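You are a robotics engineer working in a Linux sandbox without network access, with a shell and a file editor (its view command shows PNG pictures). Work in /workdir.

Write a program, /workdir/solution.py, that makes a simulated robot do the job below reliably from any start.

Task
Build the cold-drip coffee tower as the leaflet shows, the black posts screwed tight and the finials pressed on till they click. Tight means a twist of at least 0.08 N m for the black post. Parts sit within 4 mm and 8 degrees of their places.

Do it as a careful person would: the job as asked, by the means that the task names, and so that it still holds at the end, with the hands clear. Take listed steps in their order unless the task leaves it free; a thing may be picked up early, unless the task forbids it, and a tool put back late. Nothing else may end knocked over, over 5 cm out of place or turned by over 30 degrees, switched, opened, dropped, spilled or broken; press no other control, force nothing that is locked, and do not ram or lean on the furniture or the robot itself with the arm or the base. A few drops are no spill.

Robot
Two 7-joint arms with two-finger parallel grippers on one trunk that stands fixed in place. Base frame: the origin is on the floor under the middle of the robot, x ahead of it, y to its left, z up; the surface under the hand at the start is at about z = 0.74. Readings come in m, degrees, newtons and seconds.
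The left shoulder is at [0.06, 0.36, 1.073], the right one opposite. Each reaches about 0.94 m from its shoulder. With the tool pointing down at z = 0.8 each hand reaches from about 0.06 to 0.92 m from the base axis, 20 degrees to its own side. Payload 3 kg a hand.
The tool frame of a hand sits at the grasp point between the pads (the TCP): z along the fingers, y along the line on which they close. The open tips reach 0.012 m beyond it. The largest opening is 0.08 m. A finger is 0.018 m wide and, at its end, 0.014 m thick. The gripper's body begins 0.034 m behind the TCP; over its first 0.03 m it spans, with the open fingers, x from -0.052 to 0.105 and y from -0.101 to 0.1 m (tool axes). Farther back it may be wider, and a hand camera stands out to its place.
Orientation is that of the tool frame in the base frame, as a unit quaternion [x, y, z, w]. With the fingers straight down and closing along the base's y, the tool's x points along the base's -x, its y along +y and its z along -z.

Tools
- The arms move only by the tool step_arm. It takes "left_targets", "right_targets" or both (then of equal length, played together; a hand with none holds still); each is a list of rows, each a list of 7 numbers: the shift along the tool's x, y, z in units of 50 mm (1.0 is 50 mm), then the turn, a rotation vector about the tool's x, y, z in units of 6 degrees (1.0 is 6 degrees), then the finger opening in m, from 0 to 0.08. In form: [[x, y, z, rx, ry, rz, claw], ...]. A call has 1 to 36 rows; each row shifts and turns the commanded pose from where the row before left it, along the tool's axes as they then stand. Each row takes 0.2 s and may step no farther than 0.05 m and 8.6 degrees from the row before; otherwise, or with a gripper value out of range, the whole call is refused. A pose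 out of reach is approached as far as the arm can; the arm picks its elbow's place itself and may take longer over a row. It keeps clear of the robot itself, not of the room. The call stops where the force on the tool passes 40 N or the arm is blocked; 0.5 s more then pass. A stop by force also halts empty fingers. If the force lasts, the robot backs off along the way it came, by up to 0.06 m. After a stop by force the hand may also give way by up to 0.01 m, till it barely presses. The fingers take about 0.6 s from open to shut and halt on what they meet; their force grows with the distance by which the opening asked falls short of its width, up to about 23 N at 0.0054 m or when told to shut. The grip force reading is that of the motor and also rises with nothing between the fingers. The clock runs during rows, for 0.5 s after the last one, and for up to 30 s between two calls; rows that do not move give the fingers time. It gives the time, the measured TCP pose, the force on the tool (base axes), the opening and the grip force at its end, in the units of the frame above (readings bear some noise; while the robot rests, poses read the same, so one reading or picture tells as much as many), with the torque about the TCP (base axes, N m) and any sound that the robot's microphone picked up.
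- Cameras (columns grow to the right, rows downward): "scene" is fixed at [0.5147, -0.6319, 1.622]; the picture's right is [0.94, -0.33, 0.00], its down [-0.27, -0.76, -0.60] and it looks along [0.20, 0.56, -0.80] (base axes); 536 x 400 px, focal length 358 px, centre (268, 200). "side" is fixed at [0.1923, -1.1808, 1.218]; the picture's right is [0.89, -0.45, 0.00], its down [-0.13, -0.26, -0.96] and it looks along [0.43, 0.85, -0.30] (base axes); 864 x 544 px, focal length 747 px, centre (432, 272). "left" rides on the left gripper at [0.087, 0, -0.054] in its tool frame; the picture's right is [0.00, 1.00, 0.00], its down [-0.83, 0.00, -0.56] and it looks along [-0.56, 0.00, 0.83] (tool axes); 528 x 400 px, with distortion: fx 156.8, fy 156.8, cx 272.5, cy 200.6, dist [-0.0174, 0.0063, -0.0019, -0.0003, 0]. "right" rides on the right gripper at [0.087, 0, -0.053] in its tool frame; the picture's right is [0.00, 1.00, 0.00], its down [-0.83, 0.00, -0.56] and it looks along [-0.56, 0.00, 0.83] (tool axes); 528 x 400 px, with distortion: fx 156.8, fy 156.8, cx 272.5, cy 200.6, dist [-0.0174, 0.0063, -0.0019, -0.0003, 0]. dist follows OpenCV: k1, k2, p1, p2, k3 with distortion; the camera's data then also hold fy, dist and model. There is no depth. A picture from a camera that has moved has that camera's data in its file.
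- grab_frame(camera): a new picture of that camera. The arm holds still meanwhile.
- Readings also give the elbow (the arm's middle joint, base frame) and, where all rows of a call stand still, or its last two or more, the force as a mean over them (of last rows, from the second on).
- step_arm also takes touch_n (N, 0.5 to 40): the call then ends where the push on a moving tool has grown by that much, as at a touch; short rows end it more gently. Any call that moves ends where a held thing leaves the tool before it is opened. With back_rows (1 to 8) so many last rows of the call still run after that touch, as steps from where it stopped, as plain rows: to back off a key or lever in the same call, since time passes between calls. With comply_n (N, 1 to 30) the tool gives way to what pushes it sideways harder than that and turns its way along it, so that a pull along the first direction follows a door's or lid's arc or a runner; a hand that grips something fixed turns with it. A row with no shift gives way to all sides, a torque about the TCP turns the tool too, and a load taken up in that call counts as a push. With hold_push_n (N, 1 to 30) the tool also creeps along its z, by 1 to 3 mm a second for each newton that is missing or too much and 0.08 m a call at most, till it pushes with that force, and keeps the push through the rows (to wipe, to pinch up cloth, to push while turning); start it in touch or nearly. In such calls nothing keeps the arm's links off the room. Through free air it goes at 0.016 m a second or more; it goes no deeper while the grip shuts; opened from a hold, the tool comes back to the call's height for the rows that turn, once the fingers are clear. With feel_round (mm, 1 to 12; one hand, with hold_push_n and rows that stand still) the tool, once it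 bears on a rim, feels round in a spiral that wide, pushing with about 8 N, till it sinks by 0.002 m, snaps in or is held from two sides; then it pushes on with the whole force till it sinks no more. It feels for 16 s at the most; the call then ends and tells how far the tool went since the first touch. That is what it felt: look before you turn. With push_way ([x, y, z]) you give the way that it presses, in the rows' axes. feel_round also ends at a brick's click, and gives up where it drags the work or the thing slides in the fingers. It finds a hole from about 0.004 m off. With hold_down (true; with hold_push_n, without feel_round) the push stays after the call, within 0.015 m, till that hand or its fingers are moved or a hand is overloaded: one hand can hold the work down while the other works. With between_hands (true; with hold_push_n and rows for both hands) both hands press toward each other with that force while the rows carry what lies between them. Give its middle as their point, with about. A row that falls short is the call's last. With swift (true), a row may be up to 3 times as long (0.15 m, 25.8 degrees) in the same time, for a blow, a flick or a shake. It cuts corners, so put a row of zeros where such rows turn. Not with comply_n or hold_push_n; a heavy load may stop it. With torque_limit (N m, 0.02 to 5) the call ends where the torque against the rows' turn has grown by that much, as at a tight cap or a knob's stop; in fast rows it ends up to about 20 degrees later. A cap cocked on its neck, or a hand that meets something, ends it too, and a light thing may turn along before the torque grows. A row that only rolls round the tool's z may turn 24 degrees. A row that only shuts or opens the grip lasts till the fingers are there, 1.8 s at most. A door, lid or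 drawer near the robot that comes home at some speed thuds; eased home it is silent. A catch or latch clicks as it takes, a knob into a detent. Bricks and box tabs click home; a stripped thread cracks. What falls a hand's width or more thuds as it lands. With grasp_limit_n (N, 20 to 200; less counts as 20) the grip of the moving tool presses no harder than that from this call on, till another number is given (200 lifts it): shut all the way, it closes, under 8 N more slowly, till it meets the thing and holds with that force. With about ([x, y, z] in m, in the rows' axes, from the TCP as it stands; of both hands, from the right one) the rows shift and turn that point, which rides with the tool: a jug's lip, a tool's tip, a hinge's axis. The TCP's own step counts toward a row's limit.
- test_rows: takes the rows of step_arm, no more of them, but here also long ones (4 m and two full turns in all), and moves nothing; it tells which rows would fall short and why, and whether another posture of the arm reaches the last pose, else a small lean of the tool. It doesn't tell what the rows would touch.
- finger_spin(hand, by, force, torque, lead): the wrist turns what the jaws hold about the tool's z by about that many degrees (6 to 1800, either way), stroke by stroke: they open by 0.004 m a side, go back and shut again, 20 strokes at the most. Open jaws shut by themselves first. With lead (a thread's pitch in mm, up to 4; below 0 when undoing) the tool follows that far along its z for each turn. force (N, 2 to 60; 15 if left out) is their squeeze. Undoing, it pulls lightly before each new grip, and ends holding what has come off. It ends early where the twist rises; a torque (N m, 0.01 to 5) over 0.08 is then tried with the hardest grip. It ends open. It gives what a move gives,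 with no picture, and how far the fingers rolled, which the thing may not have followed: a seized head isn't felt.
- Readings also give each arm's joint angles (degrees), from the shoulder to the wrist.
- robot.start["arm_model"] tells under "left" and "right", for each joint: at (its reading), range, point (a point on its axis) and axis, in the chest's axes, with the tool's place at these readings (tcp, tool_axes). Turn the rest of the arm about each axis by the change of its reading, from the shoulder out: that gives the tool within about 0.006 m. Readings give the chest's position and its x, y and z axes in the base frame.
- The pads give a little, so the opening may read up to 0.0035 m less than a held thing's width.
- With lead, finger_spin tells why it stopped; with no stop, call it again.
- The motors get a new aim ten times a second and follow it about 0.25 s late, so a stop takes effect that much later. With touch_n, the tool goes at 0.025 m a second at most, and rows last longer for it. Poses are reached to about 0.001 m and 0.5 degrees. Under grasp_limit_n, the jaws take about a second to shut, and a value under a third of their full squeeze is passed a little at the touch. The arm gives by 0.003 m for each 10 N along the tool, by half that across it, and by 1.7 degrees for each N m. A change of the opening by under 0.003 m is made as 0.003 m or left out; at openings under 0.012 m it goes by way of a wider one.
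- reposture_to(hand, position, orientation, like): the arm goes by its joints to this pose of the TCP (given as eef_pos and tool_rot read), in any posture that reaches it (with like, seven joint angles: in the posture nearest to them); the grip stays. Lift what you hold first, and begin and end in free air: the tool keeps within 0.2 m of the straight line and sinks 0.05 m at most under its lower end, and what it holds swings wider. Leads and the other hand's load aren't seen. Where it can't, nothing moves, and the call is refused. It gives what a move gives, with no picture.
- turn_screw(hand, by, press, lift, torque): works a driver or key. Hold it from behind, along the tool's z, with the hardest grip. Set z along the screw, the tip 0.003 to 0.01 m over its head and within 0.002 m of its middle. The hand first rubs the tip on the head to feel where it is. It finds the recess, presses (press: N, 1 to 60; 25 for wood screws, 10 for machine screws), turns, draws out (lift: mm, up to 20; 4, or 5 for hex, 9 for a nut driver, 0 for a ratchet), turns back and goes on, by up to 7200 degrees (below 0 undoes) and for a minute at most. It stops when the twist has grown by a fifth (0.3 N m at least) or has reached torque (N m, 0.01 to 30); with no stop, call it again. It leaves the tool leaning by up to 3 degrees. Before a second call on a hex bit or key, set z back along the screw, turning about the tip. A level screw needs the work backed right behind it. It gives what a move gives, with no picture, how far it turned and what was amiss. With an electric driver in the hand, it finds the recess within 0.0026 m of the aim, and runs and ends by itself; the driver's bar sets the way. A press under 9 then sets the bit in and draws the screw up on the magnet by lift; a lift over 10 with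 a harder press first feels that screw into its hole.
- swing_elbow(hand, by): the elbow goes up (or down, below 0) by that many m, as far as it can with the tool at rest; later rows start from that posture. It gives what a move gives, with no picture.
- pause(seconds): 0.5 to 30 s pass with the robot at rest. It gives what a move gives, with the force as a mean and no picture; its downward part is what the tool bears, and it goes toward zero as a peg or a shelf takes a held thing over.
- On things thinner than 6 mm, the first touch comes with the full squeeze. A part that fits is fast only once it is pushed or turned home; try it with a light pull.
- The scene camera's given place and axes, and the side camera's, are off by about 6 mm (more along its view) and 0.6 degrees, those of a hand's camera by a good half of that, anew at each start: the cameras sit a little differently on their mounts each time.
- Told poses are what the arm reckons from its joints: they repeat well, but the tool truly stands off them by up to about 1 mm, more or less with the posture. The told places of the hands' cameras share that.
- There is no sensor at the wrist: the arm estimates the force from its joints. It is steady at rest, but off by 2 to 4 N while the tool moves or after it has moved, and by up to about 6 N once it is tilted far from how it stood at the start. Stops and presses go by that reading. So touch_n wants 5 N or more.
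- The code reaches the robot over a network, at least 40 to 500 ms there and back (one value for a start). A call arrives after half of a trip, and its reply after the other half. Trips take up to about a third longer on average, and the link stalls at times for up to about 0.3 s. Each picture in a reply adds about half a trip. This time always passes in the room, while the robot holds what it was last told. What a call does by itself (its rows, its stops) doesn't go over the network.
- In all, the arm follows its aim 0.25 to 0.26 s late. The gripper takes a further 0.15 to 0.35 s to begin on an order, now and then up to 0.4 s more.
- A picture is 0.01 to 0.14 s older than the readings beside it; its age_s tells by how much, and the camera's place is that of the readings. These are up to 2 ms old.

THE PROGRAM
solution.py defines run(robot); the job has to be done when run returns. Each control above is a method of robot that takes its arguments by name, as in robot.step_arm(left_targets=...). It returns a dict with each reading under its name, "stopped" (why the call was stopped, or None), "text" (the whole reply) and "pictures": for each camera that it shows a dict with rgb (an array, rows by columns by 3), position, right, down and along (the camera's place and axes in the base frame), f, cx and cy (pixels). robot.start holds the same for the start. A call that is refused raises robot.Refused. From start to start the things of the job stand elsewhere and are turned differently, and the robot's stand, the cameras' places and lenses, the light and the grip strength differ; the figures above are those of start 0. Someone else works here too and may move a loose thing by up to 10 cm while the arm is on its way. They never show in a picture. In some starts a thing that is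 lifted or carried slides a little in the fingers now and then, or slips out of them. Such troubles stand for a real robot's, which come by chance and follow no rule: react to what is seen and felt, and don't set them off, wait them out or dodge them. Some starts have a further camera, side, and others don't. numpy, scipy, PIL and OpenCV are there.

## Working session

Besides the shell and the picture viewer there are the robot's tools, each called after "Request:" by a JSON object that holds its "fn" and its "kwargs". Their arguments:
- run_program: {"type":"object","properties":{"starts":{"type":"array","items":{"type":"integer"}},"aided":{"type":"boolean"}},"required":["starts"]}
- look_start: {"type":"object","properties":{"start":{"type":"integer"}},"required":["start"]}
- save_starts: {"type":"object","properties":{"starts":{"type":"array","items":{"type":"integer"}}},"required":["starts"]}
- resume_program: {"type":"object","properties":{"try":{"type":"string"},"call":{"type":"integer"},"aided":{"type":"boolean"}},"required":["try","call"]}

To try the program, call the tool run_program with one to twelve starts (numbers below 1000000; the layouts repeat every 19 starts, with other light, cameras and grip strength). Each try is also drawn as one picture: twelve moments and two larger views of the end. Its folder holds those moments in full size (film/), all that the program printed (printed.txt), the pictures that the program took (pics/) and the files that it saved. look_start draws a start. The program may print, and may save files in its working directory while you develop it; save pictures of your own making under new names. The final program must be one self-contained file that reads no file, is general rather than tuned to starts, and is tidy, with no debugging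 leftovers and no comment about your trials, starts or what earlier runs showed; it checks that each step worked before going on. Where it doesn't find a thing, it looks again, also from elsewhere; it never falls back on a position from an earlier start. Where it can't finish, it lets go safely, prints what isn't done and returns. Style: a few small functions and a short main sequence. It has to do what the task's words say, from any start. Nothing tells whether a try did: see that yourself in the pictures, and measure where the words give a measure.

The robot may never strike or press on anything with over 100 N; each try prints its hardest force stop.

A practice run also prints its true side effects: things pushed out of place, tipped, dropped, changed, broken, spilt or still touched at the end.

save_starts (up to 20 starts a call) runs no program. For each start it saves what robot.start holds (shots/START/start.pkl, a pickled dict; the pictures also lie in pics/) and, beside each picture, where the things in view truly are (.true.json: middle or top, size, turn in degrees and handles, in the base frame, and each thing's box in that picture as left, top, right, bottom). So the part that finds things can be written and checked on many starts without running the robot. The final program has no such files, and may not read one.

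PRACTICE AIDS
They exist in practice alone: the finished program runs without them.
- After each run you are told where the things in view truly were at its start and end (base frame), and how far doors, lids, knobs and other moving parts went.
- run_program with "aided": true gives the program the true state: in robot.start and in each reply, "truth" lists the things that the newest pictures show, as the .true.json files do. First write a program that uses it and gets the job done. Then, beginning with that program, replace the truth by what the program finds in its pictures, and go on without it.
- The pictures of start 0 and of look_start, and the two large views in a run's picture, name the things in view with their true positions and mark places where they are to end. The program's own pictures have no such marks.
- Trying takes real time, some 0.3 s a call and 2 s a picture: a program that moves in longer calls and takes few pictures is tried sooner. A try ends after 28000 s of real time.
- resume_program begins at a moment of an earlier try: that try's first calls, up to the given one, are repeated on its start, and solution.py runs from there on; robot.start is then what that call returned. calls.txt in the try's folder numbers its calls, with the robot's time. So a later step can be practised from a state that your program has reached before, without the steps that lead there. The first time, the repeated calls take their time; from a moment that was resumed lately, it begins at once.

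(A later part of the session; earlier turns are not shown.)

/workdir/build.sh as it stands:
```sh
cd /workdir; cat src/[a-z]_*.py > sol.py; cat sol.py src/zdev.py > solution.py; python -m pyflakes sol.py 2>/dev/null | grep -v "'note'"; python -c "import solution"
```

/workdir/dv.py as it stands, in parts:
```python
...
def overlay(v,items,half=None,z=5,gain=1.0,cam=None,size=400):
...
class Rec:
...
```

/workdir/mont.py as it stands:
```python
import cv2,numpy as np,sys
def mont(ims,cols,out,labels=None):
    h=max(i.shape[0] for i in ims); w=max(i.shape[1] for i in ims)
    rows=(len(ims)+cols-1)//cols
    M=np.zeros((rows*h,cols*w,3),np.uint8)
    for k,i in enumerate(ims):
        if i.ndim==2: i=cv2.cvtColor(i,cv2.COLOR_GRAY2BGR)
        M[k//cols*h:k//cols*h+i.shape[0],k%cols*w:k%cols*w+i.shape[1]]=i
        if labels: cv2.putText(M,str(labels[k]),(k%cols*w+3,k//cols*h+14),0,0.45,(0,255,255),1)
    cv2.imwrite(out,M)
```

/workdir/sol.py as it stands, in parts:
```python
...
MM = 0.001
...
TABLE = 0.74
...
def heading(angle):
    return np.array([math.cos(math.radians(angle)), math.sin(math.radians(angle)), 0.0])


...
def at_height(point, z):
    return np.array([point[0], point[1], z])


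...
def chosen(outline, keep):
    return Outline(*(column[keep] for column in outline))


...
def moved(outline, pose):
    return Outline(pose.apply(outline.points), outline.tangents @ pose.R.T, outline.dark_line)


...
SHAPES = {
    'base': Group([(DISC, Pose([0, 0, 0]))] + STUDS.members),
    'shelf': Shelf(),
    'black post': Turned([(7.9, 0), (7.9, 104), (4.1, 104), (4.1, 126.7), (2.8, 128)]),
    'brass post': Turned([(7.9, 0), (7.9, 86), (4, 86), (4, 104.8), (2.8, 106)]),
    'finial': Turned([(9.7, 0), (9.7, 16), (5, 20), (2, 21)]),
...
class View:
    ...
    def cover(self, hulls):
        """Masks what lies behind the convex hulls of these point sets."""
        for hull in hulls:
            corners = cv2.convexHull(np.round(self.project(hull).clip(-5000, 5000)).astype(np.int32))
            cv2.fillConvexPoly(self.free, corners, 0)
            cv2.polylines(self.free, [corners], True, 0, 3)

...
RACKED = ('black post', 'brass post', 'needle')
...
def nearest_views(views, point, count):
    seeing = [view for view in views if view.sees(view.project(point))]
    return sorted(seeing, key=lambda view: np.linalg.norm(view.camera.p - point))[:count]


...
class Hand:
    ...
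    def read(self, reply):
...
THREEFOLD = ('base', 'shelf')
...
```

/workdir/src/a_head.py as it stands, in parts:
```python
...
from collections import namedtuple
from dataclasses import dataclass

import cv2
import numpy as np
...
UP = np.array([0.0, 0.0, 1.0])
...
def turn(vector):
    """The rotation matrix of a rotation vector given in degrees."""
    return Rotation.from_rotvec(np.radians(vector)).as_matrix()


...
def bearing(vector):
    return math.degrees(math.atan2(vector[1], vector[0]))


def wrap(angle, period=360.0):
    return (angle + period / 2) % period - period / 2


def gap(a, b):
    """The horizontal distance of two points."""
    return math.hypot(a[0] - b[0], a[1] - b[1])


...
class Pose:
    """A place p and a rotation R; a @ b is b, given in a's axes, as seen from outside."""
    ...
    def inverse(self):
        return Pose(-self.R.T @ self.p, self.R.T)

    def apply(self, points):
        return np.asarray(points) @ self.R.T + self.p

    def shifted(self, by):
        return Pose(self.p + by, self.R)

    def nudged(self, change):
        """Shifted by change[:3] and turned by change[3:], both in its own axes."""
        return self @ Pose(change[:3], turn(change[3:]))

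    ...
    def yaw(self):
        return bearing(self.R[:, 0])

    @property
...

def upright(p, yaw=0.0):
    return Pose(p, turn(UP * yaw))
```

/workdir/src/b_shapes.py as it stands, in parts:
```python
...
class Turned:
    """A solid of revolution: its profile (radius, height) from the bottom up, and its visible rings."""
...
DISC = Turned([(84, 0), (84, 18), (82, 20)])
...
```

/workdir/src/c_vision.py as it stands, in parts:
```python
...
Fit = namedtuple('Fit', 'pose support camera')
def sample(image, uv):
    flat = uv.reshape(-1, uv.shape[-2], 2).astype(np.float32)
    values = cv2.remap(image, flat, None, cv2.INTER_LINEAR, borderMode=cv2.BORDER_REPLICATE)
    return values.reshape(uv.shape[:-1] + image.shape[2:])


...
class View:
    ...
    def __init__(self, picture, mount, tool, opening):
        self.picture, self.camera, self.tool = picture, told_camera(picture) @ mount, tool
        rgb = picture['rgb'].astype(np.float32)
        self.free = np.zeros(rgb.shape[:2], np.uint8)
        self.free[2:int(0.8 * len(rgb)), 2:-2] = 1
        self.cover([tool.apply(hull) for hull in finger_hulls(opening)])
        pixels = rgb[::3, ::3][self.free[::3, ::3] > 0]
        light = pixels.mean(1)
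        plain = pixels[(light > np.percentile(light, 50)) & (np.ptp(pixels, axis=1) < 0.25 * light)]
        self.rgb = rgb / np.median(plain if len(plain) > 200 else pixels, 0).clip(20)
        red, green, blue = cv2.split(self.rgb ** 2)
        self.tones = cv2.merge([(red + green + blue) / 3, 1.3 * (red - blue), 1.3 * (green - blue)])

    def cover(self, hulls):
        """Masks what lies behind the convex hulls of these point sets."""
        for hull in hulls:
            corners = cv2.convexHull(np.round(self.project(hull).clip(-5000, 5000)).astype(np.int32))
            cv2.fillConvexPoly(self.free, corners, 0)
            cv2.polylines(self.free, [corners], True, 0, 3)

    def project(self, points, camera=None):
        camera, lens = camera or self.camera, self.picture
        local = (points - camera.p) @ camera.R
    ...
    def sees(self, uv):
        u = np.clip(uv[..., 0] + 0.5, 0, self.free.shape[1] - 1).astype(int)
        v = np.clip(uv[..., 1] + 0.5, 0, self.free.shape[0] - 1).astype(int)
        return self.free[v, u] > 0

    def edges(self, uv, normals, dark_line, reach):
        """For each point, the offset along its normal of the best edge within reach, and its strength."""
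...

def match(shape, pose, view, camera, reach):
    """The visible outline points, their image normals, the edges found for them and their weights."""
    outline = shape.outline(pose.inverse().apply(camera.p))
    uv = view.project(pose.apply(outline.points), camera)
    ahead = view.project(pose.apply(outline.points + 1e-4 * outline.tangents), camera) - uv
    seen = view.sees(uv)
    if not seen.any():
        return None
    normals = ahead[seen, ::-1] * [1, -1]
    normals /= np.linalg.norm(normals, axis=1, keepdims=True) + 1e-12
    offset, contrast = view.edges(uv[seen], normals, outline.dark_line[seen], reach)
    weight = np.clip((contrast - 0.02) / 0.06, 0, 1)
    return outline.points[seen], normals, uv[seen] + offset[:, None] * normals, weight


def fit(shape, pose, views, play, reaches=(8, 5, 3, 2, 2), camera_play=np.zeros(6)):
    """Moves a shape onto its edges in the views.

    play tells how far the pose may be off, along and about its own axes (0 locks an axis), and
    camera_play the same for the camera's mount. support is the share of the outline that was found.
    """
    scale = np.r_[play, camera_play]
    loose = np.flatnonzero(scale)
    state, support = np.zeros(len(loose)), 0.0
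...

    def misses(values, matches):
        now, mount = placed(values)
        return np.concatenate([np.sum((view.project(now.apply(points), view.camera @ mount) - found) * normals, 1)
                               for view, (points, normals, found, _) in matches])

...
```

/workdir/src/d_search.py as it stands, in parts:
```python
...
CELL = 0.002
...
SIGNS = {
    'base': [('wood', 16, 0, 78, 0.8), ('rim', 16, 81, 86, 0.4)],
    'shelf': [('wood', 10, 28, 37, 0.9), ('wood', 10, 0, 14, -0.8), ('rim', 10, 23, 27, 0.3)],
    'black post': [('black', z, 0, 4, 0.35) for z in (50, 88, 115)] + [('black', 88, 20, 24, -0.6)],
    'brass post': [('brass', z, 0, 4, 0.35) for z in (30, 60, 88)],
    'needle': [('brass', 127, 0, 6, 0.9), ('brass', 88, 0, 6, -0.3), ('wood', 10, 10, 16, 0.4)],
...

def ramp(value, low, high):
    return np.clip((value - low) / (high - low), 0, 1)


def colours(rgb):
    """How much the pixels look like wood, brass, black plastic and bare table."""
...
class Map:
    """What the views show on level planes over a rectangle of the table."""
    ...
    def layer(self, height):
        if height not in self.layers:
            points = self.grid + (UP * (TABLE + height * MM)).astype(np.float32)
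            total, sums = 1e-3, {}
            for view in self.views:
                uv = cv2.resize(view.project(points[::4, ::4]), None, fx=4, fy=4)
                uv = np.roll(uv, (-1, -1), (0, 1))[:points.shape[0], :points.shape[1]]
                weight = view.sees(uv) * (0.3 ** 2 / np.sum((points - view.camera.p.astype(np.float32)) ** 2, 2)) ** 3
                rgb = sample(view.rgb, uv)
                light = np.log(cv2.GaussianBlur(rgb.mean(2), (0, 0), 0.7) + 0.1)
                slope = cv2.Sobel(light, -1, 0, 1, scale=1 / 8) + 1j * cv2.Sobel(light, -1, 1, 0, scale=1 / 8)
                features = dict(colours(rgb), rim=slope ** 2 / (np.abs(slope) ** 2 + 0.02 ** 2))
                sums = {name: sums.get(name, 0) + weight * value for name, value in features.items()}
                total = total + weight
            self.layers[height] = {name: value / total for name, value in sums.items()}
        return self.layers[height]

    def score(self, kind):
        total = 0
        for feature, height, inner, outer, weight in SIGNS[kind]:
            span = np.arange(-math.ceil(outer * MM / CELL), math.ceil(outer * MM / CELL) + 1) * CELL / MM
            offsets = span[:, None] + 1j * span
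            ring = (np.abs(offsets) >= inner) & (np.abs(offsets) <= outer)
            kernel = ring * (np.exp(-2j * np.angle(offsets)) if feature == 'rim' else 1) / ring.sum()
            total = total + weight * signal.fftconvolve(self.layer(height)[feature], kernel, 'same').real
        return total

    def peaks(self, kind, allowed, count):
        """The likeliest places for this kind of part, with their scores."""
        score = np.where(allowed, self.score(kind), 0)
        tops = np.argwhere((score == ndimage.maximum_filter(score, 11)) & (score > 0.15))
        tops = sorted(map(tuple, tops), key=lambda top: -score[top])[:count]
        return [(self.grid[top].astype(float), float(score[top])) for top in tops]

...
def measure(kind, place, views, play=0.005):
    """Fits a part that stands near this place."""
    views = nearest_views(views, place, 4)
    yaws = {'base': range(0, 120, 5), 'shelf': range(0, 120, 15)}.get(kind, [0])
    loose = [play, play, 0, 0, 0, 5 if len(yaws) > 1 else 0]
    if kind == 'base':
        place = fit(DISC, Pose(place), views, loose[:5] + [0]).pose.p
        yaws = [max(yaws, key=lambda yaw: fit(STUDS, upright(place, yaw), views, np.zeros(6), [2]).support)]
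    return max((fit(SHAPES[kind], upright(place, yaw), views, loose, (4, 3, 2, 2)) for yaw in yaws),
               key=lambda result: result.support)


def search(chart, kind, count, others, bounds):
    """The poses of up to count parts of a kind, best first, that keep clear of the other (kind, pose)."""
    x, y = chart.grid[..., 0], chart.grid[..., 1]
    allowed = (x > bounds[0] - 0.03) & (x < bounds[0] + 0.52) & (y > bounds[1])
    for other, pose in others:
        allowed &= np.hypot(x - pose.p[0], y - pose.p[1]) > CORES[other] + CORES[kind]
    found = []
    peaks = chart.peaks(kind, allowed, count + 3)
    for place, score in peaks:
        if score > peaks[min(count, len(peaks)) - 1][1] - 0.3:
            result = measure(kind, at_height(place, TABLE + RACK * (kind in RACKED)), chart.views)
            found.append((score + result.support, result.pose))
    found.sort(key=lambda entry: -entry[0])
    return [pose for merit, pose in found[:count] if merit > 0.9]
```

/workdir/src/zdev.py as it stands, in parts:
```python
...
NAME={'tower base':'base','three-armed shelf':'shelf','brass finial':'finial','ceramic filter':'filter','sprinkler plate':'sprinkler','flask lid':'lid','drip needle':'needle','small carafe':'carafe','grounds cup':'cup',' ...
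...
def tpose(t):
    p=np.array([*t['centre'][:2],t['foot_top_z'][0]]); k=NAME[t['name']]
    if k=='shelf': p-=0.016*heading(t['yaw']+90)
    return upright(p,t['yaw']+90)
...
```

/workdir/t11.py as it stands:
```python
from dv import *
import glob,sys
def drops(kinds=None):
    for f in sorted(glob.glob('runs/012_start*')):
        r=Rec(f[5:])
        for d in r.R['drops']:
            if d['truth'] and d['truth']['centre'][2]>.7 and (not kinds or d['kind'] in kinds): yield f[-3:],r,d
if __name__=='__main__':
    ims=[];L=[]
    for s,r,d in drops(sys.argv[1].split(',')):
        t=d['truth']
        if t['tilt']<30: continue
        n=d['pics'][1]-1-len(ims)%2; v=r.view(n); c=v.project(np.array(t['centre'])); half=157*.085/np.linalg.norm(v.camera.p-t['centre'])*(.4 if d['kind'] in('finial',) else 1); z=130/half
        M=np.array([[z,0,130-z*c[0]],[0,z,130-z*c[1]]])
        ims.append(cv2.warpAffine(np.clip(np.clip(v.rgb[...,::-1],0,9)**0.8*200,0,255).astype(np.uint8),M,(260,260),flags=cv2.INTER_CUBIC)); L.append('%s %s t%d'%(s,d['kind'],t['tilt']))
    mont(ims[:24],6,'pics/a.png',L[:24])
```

View /workdir/pics/a.png

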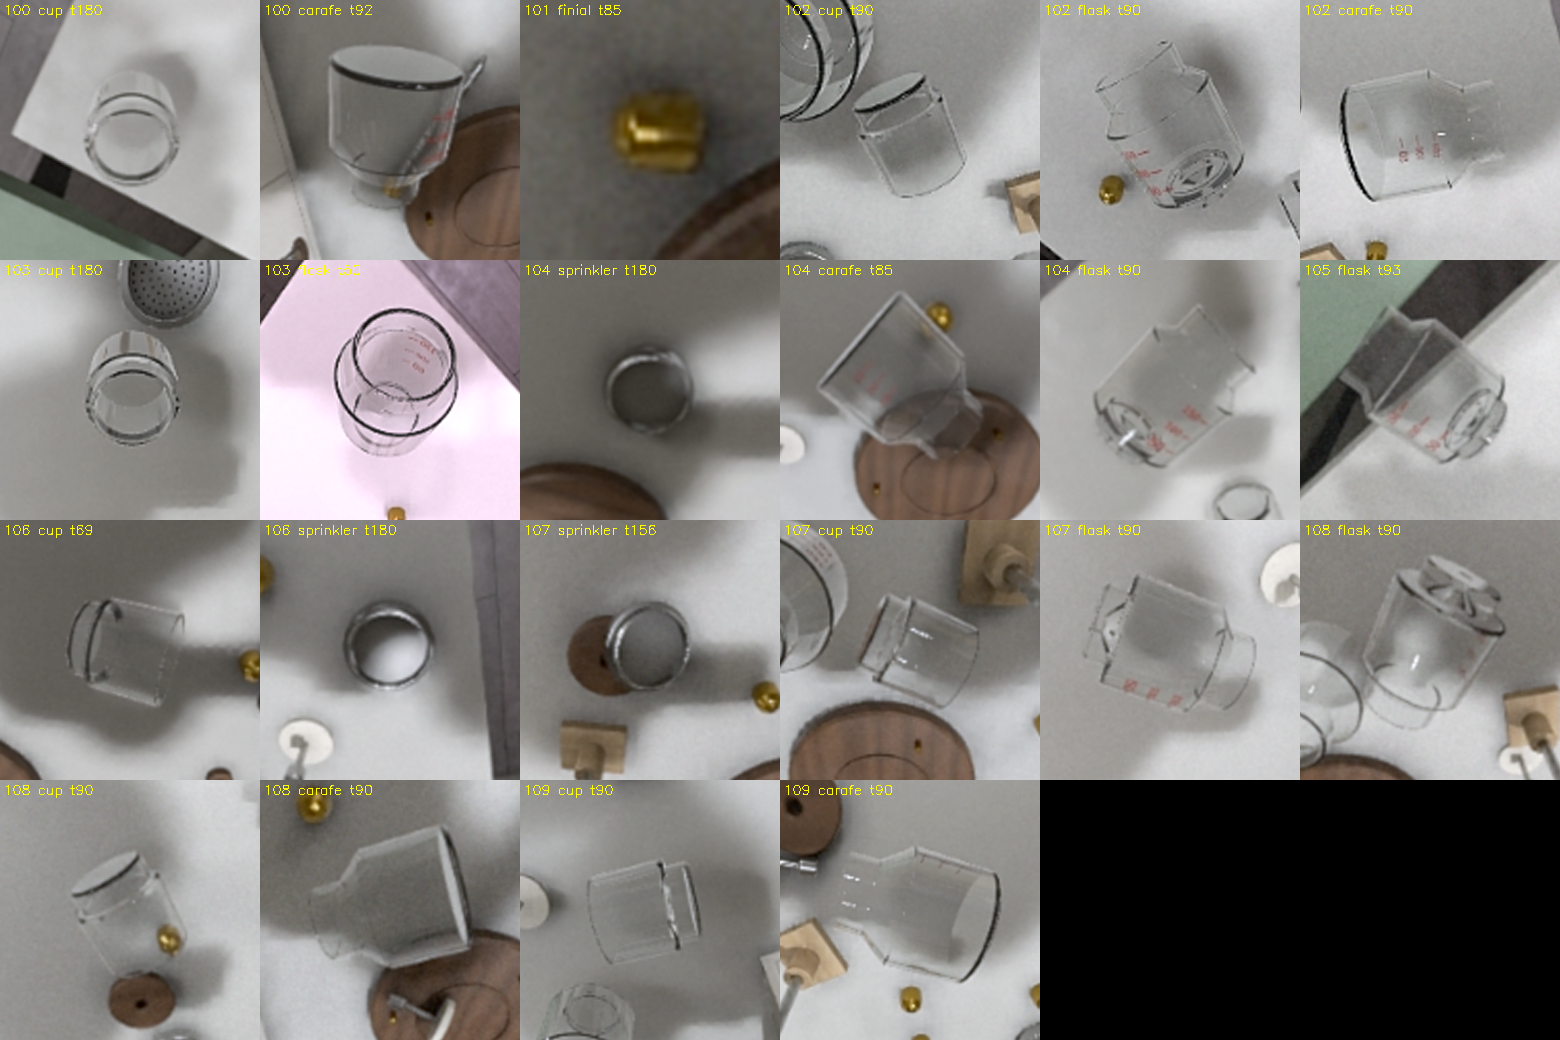

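```bash
cd /workdir && cp -r src src_v1 && python - <<'E'
import re
s=open('src/a_head.py').read()
s=s.replace("""        return bearing(self.R[:, 0])
""","""        return wrap(bearing(self.R[:, 1]) - 90)
""")
s=s.replace('''def upright(p, yaw=0.0):
    return Pose(p, turn(UP * yaw))
''','''def upright(p, yaw=0.0):
    return Pose(p, turn(UP * yaw))


def leaning(p, yaw, lean):
    """A pose whose z axis leans along yaw."""
    return Pose(p, turn(UP * yaw) @ turn([0, lean, 0]))


def grid(reach, step):
    """Level shifts within a square, the shortest first."""
    span = np.arange(-round(reach / step), round(reach / step) + 1) * step
    shifts = np.array([(x, y, 0.0) for x in span for y in span])
    return shifts[np.argsort(np.linalg.norm(shifts, axis=1), kind='stable')]
''')
open('src/a_head.py','w').write(s)
s=open('src/c_vision.py').read()
s=s.replace('''1.3 * (green - blue)])
''','''1.3 * (green - blue)])

    @cached_property
    def grain(self):
        """The direction of the edges at each pixel, as a vector at twice the angle."""
        smooth = cv2.GaussianBlur(self.tones, (0, 0), 0.7)
        slope = cv2.Sobel(smooth, -1, 1, 0, scale=1 / 8) + 1j * cv2.Sobel(smooth, -1, 0, 1, scale=1 / 8)
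        level = np.sqrt(cv2.GaussianBlur(self.tones[..., 0], (0, 0), 2.5) + 0.003)
        doubled = np.sum(slope ** 2, 2) / (np.sum(np.abs(slope) ** 2, 2) + (0.05 * level * (level + 0.12)) ** 2)
        return cv2.GaussianBlur(cv2.merge([doubled.real, doubled.imag]), (0, 0), 0.6) * self.free[..., None]
''')
old=s[s.index('def fit('):]
new='''def fit(shape, pose, views, play, reaches=(3, 2, 2), pivot=None, camera_play=np.zeros(6)):
    """Moves a shape onto its edges in the views.

    play tells how far the pose may be off, along and about the level axes of a pivot (0 locks an axis),
    and camera_play the same for the camera's mount. support is the share of the outline that was found.
    """
    pivot = pivot or upright(pose.apply(UP * shape.height / 2), pose.yaw)
    on_pivot, scale = pivot.inverse() @ pose, np.r_[play, camera_play]
    loose = np.flatnonzero(scale)
    state, support = np.zeros(len(loose)), 0.0

    def placed(values):
        change = np.zeros(12)
        change[loose] = values * scale[loose]
        return pivot.nudged(change[:6]) @ on_pivot, Pose([0, 0, 0]).nudged(change[6:])
'''+old[old.index('''
    def misses'''):]+'''

def scan(shape, pose, views, shifts):
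    """For each shift of the pose, how well the outline runs along edges in the views."""
    total, count = np.zeros(len(shifts)), 0
    for view in views:
        outline = moved(shape.outline(pose.inverse().apply(view.camera.p)), pose)
        points, tangents, _ = chosen(outline, slice(None, None, 1 + len(outline.points) // 120))
        uv = view.project(points)
        way = np.angle((view.project(points + 1e-4 * tangents) - uv) @ [1, 1j])
        grain = sample(view.grain, view.project((points + shifts[:, None]).astype(np.float32)))
        total -= grain[..., 0] @ np.cos(2 * way) + grain[..., 1] @ np.sin(2 * way)
        count += (len(points) + view.sees(uv).sum()) / 2
    return total / max(count, 1)


def locate(shape, poses, shifts, views, play, pivot=None):
    """The best of a few fits that begin at the likeliest of these poses and shifts."""
    scores = np.array([scan(shape, pose, views, shifts) for pose in poses])
    results = []
    for _ in range(3):
        which, where = np.unravel_index(np.argmax(scores), scores.shape)
        results.append(fit(shape, poses[which].shifted(shifts[where]), views, play, pivot=pivot))
        scores[which, np.linalg.norm(shifts - shifts[where], axis=1) < 0.003] = -1
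    return max(results, key=lambda result: result.support)
'''
s=s.replace(old,new)
open('src/c_vision.py','w').write(s)
s=open('src/a_head.py').read()
s=s.replace("from dataclasses import dataclass\n","from dataclasses import dataclass\nfrom functools import cached_property\n")
open('src/a_head.py','w').write(s)
E
sh build.sh; cat > t12.py <<'E'
from dv import *
import glob,re,collections
D=collections.defaultdict(list); T=[]
for f in sorted(glob.glob('runs/010_start*')):
    r=Rec(f[5:])
    for l in open(f+'/log.txt'):
        m=re.match(r'#\d+ \d+s (take) (.*) pic (\d+) sup ([\d.]+)',l)
        if m:
            n=int(m[3]); _,k,a,b,sup=[x for x in r.fits if x[0]==n][0]; v=r.view(n); t0=time.time()
            res=locate(SHAPES[m[2]],[a],grid(.015,.0015),[v],[.003,.003,0,0,0,3*(m[2] in THREEFOLD)]); T.append(time.time()-t0)
            D[m[2]].append(res.support)
            if gap(res.pose.p,b.p)>.0007 or res.support<.55: print(f[-2:],m[2],n,'old %.2f new %.2f'%(sup,res.support),(res.pose.p-b.p)*1e3,(res.pose.p-a.p)*1e3)
for k in D: print(k,np.sort(D[k])[:8])
print(np.mean(T))
E
python t12.py
```

```text
57 black post 29 old 0.66 new 0.69 [-0.4   7.15  0.  ] [-0.35  7.41  0.  ]
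57 needle 74 old 0.55 new 0.55 [0.02 0.05 0.  ] [-5.1   2.21  0.  ]
58 carafe 34 old 0.05 new 0.07 [-6.87  3.7   0.  ] [-11.5   -0.69   0.  ]
59 black post 28 old 0.21 new 0.26 [ 13.27 -10.34   0.  ] [ 10.87 -15.62   0.  ]
61 black post 29 old 0.63 new 0.66 [-0.23  9.3   0.  ] [3.16 9.34 0.  ]
61 filter 41 old 0.54 new 0.55 [-0.01  0.01  0.  ] [-0.81  1.15  0.  ]
62 black post 29 old 0.61 new 0.68 [1.46 8.79 0.  ] [4.67 7.3  0.  ]
64 carafe 32 old 0.06 new 0.08 [-10.84   4.26   0.  ] [-11.74   4.47   0.  ]
64 brass post 54 old 0.37 new 0.87 [-5.08 -6.75  0.  ] [-1.75 -7.5   0.  ]
64 brass post 57 old 0.37 new 0.81 [-9.92 13.2   0.  ] [2.49 7.66 0.  ]
67 cup 40 old 0.05 new 0.05 [-13.83   9.84   0.  ] [-10.83  11.67   0.  ]
67 sprinkler 50 old 0.47 new 0.73 [-5.48 -0.49  0.  ] [-2.47  0.28  0.  ]
base [0.58 0.59 0.69 0.7  0.71 0.71 0.74 0.74]
black post [0.26 0.65 0.66 0.68 0.69 0.72 0.74 0.75]
carafe [0.07 0.08 0.61 0.67 0.69 0.69 0.69 0.71]
shelf [0.68 0.68 0.74 0.74 0.74 0.76 0.77 0.78]
cup [0.05 0.74 0.8  0.81 0.82 0.83 0.85 0.85]
filter [0.55 0.58 0.6  0.63 0.63 0.64 0.73 0.75]
sprinkler [0.55 0.69 0.69 0.72 0.73 0.74 0.81]
brass post [0.74 0.76 0.76 0.76 0.79 0.79 0.81 0.82]
finial [0.68 0.86 0.87 0.87 0.88 0.92 0.94]
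flask [0.82]
lid [0.85]
needle [0.55]
0.03393207121332851
```

```bash
cd /workdir && python - <<'E'
from dv import *
ims=[]
for s in('57','61','62'):
    r=Rec('010_start'+s); n=29; _,k,a,b,sup=[x for x in r.fits if x[0]==n][0]; v=r.view(n)
    res=locate(SHAPES['black post'],[a],grid(.015,.0015),[v],[.003,.003,0,0,0,0])
    ims+=[overlay(v,[(SHAPES['black post'],b)],size=300,gain=1.5),overlay(v,[(SHAPES['black post'],res.pose)],size=300,gain=1.5)]
mont(ims,6,'pics/a.png')
E
```

```text
(no output)
```

View /workdir/pics/a.png

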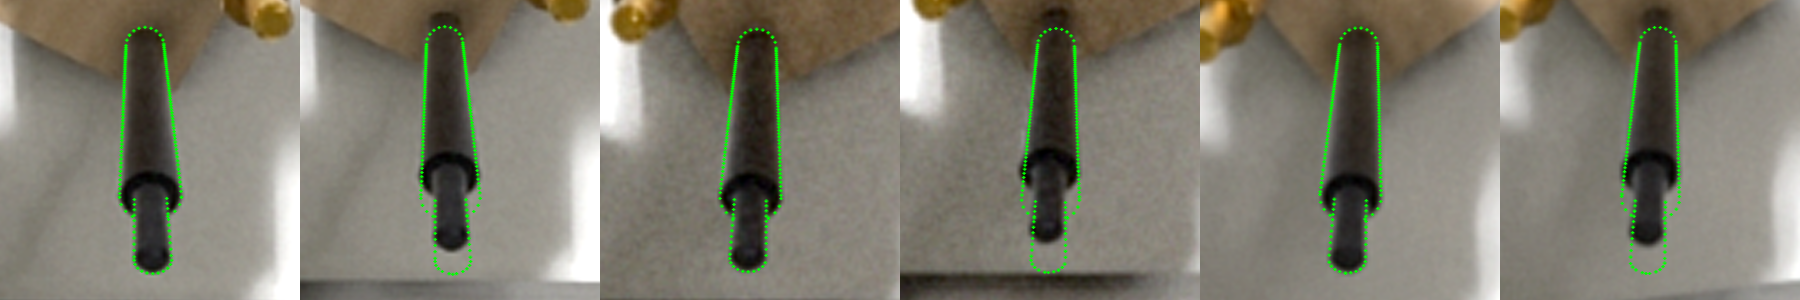

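```bash
cd /workdir && python - <<'E'
s=open('src/c_vision.py').read()
old=s[s.index('def match('):s.index('def fit(')]
new='''Trace = namedtuple('Trace', 'points uv normals dark_line say')


def trace(shape, pose, view, camera):
    """The outline's points that the camera sees. say weighs them so that all directions count alike."""
    outline = shape.outline(pose.inverse().apply(camera.p))
    uv = view.project(pose.apply(outline.points), camera)
    seen = view.sees(uv)
    outline, uv = chosen(outline, seen), uv[seen]
    normals = (view.project(pose.apply(outline.points + 1e-4 * outline.tangents), camera) - uv)[:, ::-1] * [1, -1]
    normals /= np.linalg.norm(normals, axis=1, keepdims=True) + 1e-12
    say = np.sum(normals @ np.linalg.inv(normals.T @ normals + np.eye(2)) * normals, 1)
    return Trace(outline.points, uv, normals, outline.dark_line, say * len(uv) / (say.sum() + 1e-9))


'''
s=s.replace(old,new)
old=s[s.index('    def misses('):s.index('def locate(')]
new='''    def misses(values, traces):
        now, mount = placed(values)
        return np.concatenate([np.sum((view.project(now.apply(t.points), view.camera @ mount) - t.uv) * t.normals, 1)
                               for view, t in traces])

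    for reach in reaches:
        now, mount = placed(state)
        traces = [(view, t) for view in views if len((t := trace(shape, now, view, view.camera @ mount)).uv) > 9]
        if not traces:
            return Fit(now, 0.0, mount)
        offset, contrast = np.hstack([view.edges(t.uv, t.normals, t.dark_line, reach) for view, t in traces])
        weight = np.clip((contrast - 0.02) / 0.06, 0, 1)
        slope = np.array([misses(state + 1e-3 * axis, traces) / 1e-3 for axis in np.eye(len(loose))])
        slope, step = slope.reshape(len(loose), len(offset)).T, np.zeros(len(loose))
        for tolerance in np.geomspace(reach, 0.2 * reach, 6):
            trust = weight / (1 + ((slope @ step - offset) / tolerance) ** 2) ** 2
            step = np.linalg.solve(slope.T * trust @ slope + np.eye(len(loose)), slope.T * trust @ offset - state)
        state = state + step
        support = np.average(weight * np.exp(-0.5 * ((slope @ step - offset) / 0.7) ** 2),
                             weights=np.concatenate([t.say for _, t in traces]))
    now, mount = placed(state)
    return Fit(now, float(support), mount)


def scan(shape, pose, views, shifts):
    """For each shift of the pose, how well the outline runs along edges in the views."""
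    total, count = np.zeros(len(shifts)), 1
    for view in views:
        whole = trace(shape, pose, view, view.camera)
        points, _, normals, _, say = (column[::1 + len(column) // 120] for column in whole)
        if len(points):
            grain = sample(view.grain, view.project(pose.apply(points) + shifts[:, None]))
            doubled = say * (normals @ [1, 1j]) ** 2
            total += grain[..., 0] @ doubled.real + grain[..., 1] @ doubled.imag
            count += say.sum()
    return total / count


'''
s=s.replace(old,new)
open('src/c_vision.py','w').write(s)
E
sh build.sh; python t12.py
```

```text
57 needle 74 old 0.55 new 0.54 [0.02 0.05 0.  ] [-5.1   2.21  0.  ]
58 carafe 34 old 0.05 new 0.08 [-6.87  3.7   0.  ] [-11.5   -0.69   0.  ]
59 black post 28 old 0.21 new 0.22 [-7.4  14.81  0.  ] [-9.8   9.54  0.  ]
64 carafe 32 old 0.06 new 0.08 [-10.84   4.26   0.  ] [-11.74   4.47   0.  ]
64 brass post 54 old 0.37 new 0.88 [-5.18 -6.72  0.  ] [-1.85 -7.47  0.  ]
64 brass post 57 old 0.37 new 0.87 [-9.92 13.2   0.  ] [2.49 7.66 0.  ]
67 cup 40 old 0.05 new 0.05 [-17.46  10.48   0.  ] [-14.46  12.31   0.  ]
67 sprinkler 50 old 0.47 new 0.73 [-5.48 -0.49  0.  ] [-2.47  0.28  0.  ]
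base [0.59 0.6  0.69 0.7  0.71 0.72 0.74 0.74]
black post [0.22 0.74 0.75 0.76 0.79 0.8  0.8  0.81]
carafe [0.08 0.08 0.62 0.68 0.69 0.69 0.69 0.71]
shelf [0.67 0.68 0.73 0.74 0.74 0.76 0.77 0.78]
cup [0.05 0.73 0.79 0.8  0.82 0.82 0.83 0.85]
filter [0.55 0.56 0.61 0.61 0.62 0.64 0.69 0.73]
sprinkler [0.55 0.69 0.69 0.72 0.73 0.74 0.81]
brass post [0.79 0.79 0.79 0.82 0.83 0.84 0.87 0.88]
finial [0.7  0.86 0.87 0.88 0.9  0.93 0.95]
flask [0.82]
lid [0.85]
needle [0.54]
0.035182935382248065
```

```bash
cd /workdir && python - <<'E'
s=open('src/b_shapes.py').read()
s+='''FALLEN = dict(SHAPES, **{kind: Turned(shape.profile / MM, shape.profile[[0, -1]] / MM)
                         for kind, shape in SHAPES.items() if getattr(shape, 'glass', False)})
LYING = {'black post': 90, 'brass post': 90, 'finial': 90, 'carafe': 90, 'cup': 90, 'flask': 90,
         'filter': 108, 'needle': 86}


def standing(pose):
    return pose.lean < 35


def shape_of(kind, pose):
    """Standing glass shows by its rims, and fallen glass by its walls."""
    return (SHAPES if standing(pose) else FALLEN)[kind]


def middle(kind, pose):
    return pose.apply(UP * SHAPES[kind].height / 2)


def underside(kind, pose):
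    return min(pose.apply(hull)[:, 2].min() for hull in SHAPES[kind].hulls())


def resting(kind, place, yaw, lean):
    """The pose in which a part touches the level of this place, with its middle over it."""
    pose = leaning([0, 0, 0], yaw, lean)
    return pose.shifted(place - at_height(middle(kind, pose), underside(kind, pose)))
'''
open('src/b_shapes.py','w').write(s)
s=open('src/d_search.py').read()
s=s.replace("""                features = dict(colours(rgb), rim=slope ** 2 / (np.abs(slope) ** 2 + 0.02 ** 2))
""","""                rim = slope ** 2 / (np.abs(slope) ** 2 + 0.02 ** 2)
                features = dict(colours(rgb), rim=rim, edge=np.abs(rim))
""")
s=s.replace("def score(self, kind):","def score(self, signs):").replace("in SIGNS[kind]:","in signs:")
s=s.replace('''    def peaks(self, kind, allowed, count):
        """The likeliest places for this kind of part, with their scores."""
        score = np.where(allowed, self.score(kind), 0)
        tops = np.argwhere((score == ndimage.maximum_filter(score, 11)) & (score > 0.15))
''','''    def peaks(self, signs, allowed, count, apart=0.01):
        """The places that show these signs best, with their scores."""
        score = np.where(allowed, self.score(signs), 0)
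        tops = np.argwhere((score == ndimage.maximum_filter(score, 2 * round(apart / CELL) + 1)) & (score > 0.15))
''')
s=s.replace("chart.peaks(kind, allowed","chart.peaks(SIGNS[kind], allowed")
s=s.replace("views, loose[:5] + [0]).pose.p","views, loose[:5] + [0], (8, 5, 3, 2)).pose.p")
s=s.replace('''

def ramp(''','''FALLEN_SIGNS = {
    'black post': [('black', 10, 0, 5, 0.6), ('black', 10, 0, 50, 3.0)],
    'brass post': [('brass', 10, 0, 5, 0.6), ('brass', 10, 0, 40, 3.0)],
    'needle': [('brass', 9, 0, 6, 1.0)],
    'finial': [('brass', 10, 0, 6, 1.0)],
    'lid': SIGNS['lid'],
    'sprinkler': SIGNS['sprinkler'],
    'filter': [('edge', 15, 0, 25, 2.0)],
    'cup': [('edge', 29, 0, 38, 2.0)],
    'carafe': [('edge', 38, 0, 50, 2.0)],
    'flask': [('edge', 36, 0, 50, 2.0)],
}


def ramp(''')
open('src/d_search.py','w').write(s)
E
sh build.sh; cat > t13.py <<'E'
from t11 import *
def known(d):
    K=[]
    for t in d['all']:
        if t is d['truth'] or t==d['truth'] or t['centre'][2]<.7: continue
        k=NAME[t['name']]
        K.append((k,tpose(t) if t['tilt']<10 else Pose(np.array(t['centre'])-UP*SHAPES[k].height/2)))
    return K
def hulls(k,p):
    if k=='base': return [p.apply(h) for h in DISC.hulls()]
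    return [p.apply(h) for h in SHAPES[k].hulls()]
if __name__=='__main__':
  for s,r,d in drops(sys.argv[1].split(',')):
    t=d['truth']; k=d['kind']
    if t['tilt']<30: continue
    vs=[r.view(n) for n in range(d['pics'][0],d['pics'][0]+3)]
    for v in vs:
        for kk,p in known(d): v.cover(hulls(kk,p))
    ch=Map(vs,d['origin']-.3,d['origin']+.3)
    x,y=ch.grid[...,0],ch.grid[...,1]; front=min(p.p[0] for _,p in known(d))-.05
    pk=ch.peaks(FALLEN_SIGNS[k],(x>front)&(x<front+.5)&(y>-.72)&(y<.55),8,.02)
    print(s,k,t['tilt'],'%.0f'%(gap(t['centre'],d['origin'])*1e3),' '.join('%s%.0f:%.2f'%('*'*(gap(p,t['centre'])<.04+.03*(k=='needle')),gap(p,t['centre'])*1e3,sc) for p,sc in pk))
E
python t13.py 'black post,brass post,needle,finial,filter,cup,carafe,flask' | sort -k2,3
```

```text
100 black post 90 203 274:1.11 313:1.02 481:1.01 337:0.99 *14:0.95 251:0.60 374:0.53 118:0.44
100 black post 90 226 494:1.64 191:1.04 250:0.99 434:0.90 *30:0.73 56:0.53 321:0.40 448:0.35
102 black post 90 72 288:1.75 *23:1.47 101:1.18 338:1.11 119:1.04 187:0.86 202:0.59 307:0.52
103 black post 82 205 183:0.64 258:0.54 *8:0.38 189:0.34 399:0.28 379:0.28 327:0.26 356:0.18
103 black post 90 48 49:0.83 *15:0.67 117:0.63 105:0.41 156:0.34 236:0.29 140:0.26
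104 black post 90 160 305:1.67 *5:1.15 191:1.15 281:1.04 227:1.02 163:0.99 310:0.93 371:0.91
104 black post 90 48 230:1.53 245:1.53 47:1.48 365:1.26 235:1.17 190:0.17
105 black post 97 78 199:1.19 *28:1.18 283:0.95 311:0.94 306:0.53
106 black post 90 91 *13:1.60 383:1.27 195:0.64 312:0.43 123:0.41
107 black post 90 142 181:1.05 176:0.88 *9:0.78 *35:0.73 147:0.38 283:0.31 288:0.24 271:0.22
108 black post 102 40 *10:1.93 93:0.72 383:0.61 291:0.28 363:0.23
109 black post 97 74 240:1.54 160:1.49 *15:1.32 403:1.03 246:0.83 426:0.80 195:0.76 145:0.41
100 brass post 99 213 *10:1.07 294:0.71 269:0.60 253:0.58
101 brass post 90 64 *4:1.78
101 brass post 90 69 115:1.58 134:1.35 *6:1.12
102 brass post 102 106 *17:1.60 130:0.37
103 brass post 105 93 *13:1.88 169:0.80 164:0.69
103 brass post 90 76 109:1.03 *11:0.97 155:0.60 144:0.48
104 brass post 104 192 *9:1.00 204:0.94 241:0.38
104 brass post 90 102 *6:1.25 152:0.86 134:0.84
105 brass post 90 64 *17:1.87 116:0.93
105 brass post 90 70 *18:1.97 95:1.16 100:1.11
107 brass post 90 183 179:1.29 *8:1.24 211:1.10 152:0.94
107 brass post 99 59 *21:1.37 143:1.02 97:0.92 248:0.70
108 brass post 90 66 *12:2.12 137:0.23
109 brass post 101 58 *36:1.27 211:1.09 239:0.96 184:0.48
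109 brass post 90 177 *9:1.38 206:0.97 169:0.24
104 carafe 85 84 166:1.39 233:1.20 *17:1.14 273:1.05 265:0.99 323:0.97 228:0.86 214:0.80
102 carafe 90 273 200:1.35 449:1.23 *25:1.04 549:1.04 56:1.02 62:1.00 279:0.94 347:0.91
108 carafe 90 91 *7:1.38 131:1.25 164:1.23 215:1.07 202:1.05 106:0.97 186:0.89 204:0.88
109 carafe 90 87 66:1.20 *17:1.08 143:0.87 170:0.86 159:0.57 184:0.48 266:0.43 233:0.42
100 carafe 92 93 107:1.39 *19:1.28 178:1.13 145:1.13 213:1.04 191:0.99 335:0.44 353:0.40
100 cup 180 158 *34:1.46 358:1.34 244:1.33 128:1.30 455:0.79 214:0.73 161:0.66 210:0.60
103 cup 180 85 246:1.34 351:1.33 328:1.29 *4:1.25 193:1.14 283:1.11 205:0.89 233:0.67
106 cup 69 98 *18:1.40 370:1.33 219:1.15 94:1.14 201:1.11 209:1.04 111:0.97 371:0.77
102 cup 90 219 *7:1.28 244:1.26 272:1.24 122:1.22 335:1.08 376:1.06 152:0.92 301:0.74
107 cup 90 162 *11:1.42 55:1.34 247:1.30 245:0.90 228:0.87 262:0.86 153:0.83 133:0.81
108 cup 90 146 *3:1.33 282:1.27 278:1.27 306:1.27 233:1.25 287:1.22 336:1.15 225:0.88
109 cup 90 123 94:1.51 183:1.46 *11:1.36 388:1.19 147:0.96 190:0.92 105:0.85 286:0.78
100 filter 108 33 79:1.46 *9:1.45 125:1.44 164:1.34 118:1.33 108:1.33 256:1.31 264:1.31
101 filter 108 67 124:1.70 84:1.66 *5:1.54 79:1.32 120:1.21 212:1.16 215:1.15 210:1.08
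102 filter 108 86 271:1.65 *21:1.56 121:1.44 41:1.42 135:1.35 187:1.26 213:0.61 312:0.60
108 filter 108 220 216:1.51 310:1.41 342:1.38 112:1.36 302:1.34 280:1.25 314:1.15 327:0.86
109 filter 108 103 72:1.67 383:1.50 329:1.44 302:1.43 309:1.40 286:1.33 *23:1.29 204:1.29
101 finial 85 65 *5:1.00 131:0.99 75:0.98 185:0.24
103 flask 50 104 *8:1.28 82:1.01 112:0.99 276:0.86 355:0.83 330:0.80 135:0.63 273:0.34
102 flask 90 143 *1:1.26 338:1.12 185:1.11 370:0.99 217:0.95 162:0.92 255:0.52
104 flask 90 122 *7:1.26 103:1.24 248:0.90 293:0.88 369:0.81 151:0.44 303:0.26 231:0.18
107 flask 90 97 *8:1.22 148:1.16 318:1.09 298:1.00 269:0.96 268:0.95 277:0.67 221:0.57
108 flask 90 122 *13:1.24 188:0.99 132:0.87 284:0.81 403:0.68 383:0.51 285:0.48 140:0.41
105 flask 93 131 *4:1.51 189:1.06 460:0.83 386:0.73 261:0.56 144:0.53 408:0.51 144:0.50
100 needle 87 184 162:0.99 109:0.96 *55:0.93 110:0.29 164:0.22 126:0.21 161:0.16
101 needle 87 27 199:1.00 *58:0.99 *70:0.97
102 needle 87 137 227:1.00 *51:1.00 363:0.97 290:0.18
103 needle 87 28 *56:1.00 270:1.00 120:0.93 336:0.25 295:0.25 268:0.17
104 needle 87 40 *46:1.00 *46:0.92
106 needle 87 160 94:0.98 *55:0.93 153:0.92 158:0.26
107 needle 87 67 173:1.00 85:0.99 *53:0.92 77:0.19
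```

```bash
cd /workdir && cat > t14.py <<'E'
from t13 import *
def fallen_poses(kind,place):
    poses=[resting(kind,place-(kind=='needle')*.054*heading(yaw),yaw,LYING[kind]) for yaw in range(0,360,10)] if kind in LYING else []
    return poses+[resting(kind,place,0,180)]*(kind in('cup','lid','sprinkler','finial'))
ims=[];L=[]
for s,r,d in drops(sys.argv[1].split(',')):
    t=d['truth']; k=d['kind']
    if t['tilt']<30: continue
    t0=time.time()
    vs=[r.view(n) for n in range(d['pics'][0],d['pics'][0]+3)]; raw=[r.view(n) for n in range(d['pics'][0],d['pics'][0]+3)]
    for v in vs:
        for kk,p in known(d): v.cover(hulls(kk,p))
    ch=Map(vs,d['origin']-.3,d['origin']+.3)
    x,y=ch.grid[...,0],ch.grid[...,1]; front={5:.38,6:.48,7:.43,8:.45,9:.41,10:.49,11:.49,12:.39,13:.38,14:.38}[int(s)%19]
    pk=ch.peaks(FALLEN_SIGNS[k],(x>front+.015)&(x<front+.46)&(y>-.7)&(y<.53),7,.02)
    res=[]
    for p,sc in pk:
        sh=grid(min(.03,SHAPES[k].height/3),.003)
        if k in RACKED: sh=np.vstack([sh,sh+UP*.011])
        f=locate(FALLEN[k],fallen_poses(k,at_height(p,TABLE)),sh,nearest_views(raw,p,3),[.003,.003,.003,0,4,4])
        res.append((f.support,np.linalg.norm(middle(k,f.pose)-t['centre']),f.pose))
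    res.sort(key=lambda e:-e[0])
    good=[e for e in res if e[1]<.02]; close=''
    if good:
        g=good[0][2]; cv=[r.view(n) for n in range(d['pics'][0]+3,d['pics'][1])]; m=middle(k,g)
        sh=grid(.009,.0015); sh=np.vstack([sh+UP*z for z in(-.004,0,.004)])
        P=[leaning(m,g.yaw+dy,ln)@Pose(-UP*SHAPES[k].height/2) for dy in(-6,0,6,174,180,186) for ln in ((78,84,90,96,102) if 'post' in k else (g.lean,))]
        f=locate(FALLEN[k],P,sh,cv,[.002,.002,.002,0,3,3]); close='CLOSE %.2f %s lean %.0f flip %d'%(f.support,(middle(k,f.pose)-t['centre'])*1e3,f.pose.lean,abs(wrap(f.pose.yaw-g.yaw))>90)
        ims.append(overlay(cv[-1],[(FALLEN[k],f.pose)],size=220)); L.append('%s %.2f'%(s,f.support))
    print(s,k,t['tilt'],'%.0fs'%(time.time()-t0),' '.join('%s%.2f'%('*'*(e[1]<.02),e[0]) for e in res[:4]),close,flush=True)
mont(ims,7,sys.argv[2],L)
E
(python t14.py 'black post,brass post' pics/a.png > f1.txt &  python t14.py 'needle,finial,filter,cup,carafe,flask,sprinkler' pics/b.png > f2.txt; wait); sort -k2,3 f1.txt f2.txt
```

```text
Traceback (most recent call last):
  File "/workdir/t14.py", line 30, in <module>
    print(s,k,t['tilt'],'%.0fs'%(time.time()-t0),' '.join('%s%.2f'%('*'*(e[1]<.02),e[0]) for e in res[:4]),close,flush=True)
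                                                 ~~~~~~~~^^^^^^^^^^^^^^^^^^^^^^^^^^^^^^^^^^^^^^^^^^^^^^^^^
  File "/workdir/t14.py", line 30, in <genexpr>
    print(s,k,t['tilt'],'%.0fs'%(time.time()-t0),' '.join('%s%.2f'%('*'*(e[1]<.02),e[0]) for e in res[:4]),close,flush=True)
                                                                    ~~~^^~~~~~~~~~
TypeError: can't multiply sequence by non-int of type 'numpy.bool'
Traceback (most recent call last):
  File "/workdir/t14.py", line 30, in <module>
    print(s,k,t['tilt'],'%.0fs'%(time.time()-t0),' '.join('%s%.2f'%('*'*(e[1]<.02),e[0]) for e in res[:4]),close,flush=True)
                                                 ~~~~~~~~^^^^^^^^^^^^^^^^^^^^^^^^^^^^^^^^^^^^^^^^^^^^^^^^^
  File "/workdir/t14.py", line 30, in <genexpr>
    print(s,k,t['tilt'],'%.0fs'%(time.time()-t0),' '.join('%s%.2f'%('*'*(e[1]<.02),e[0]) for e in res[:4]),close,flush=True)
                                                                    ~~~^^~~~~~~~~~
TypeError: can't multiply sequence by non-int of type 'numpy.bool'
```

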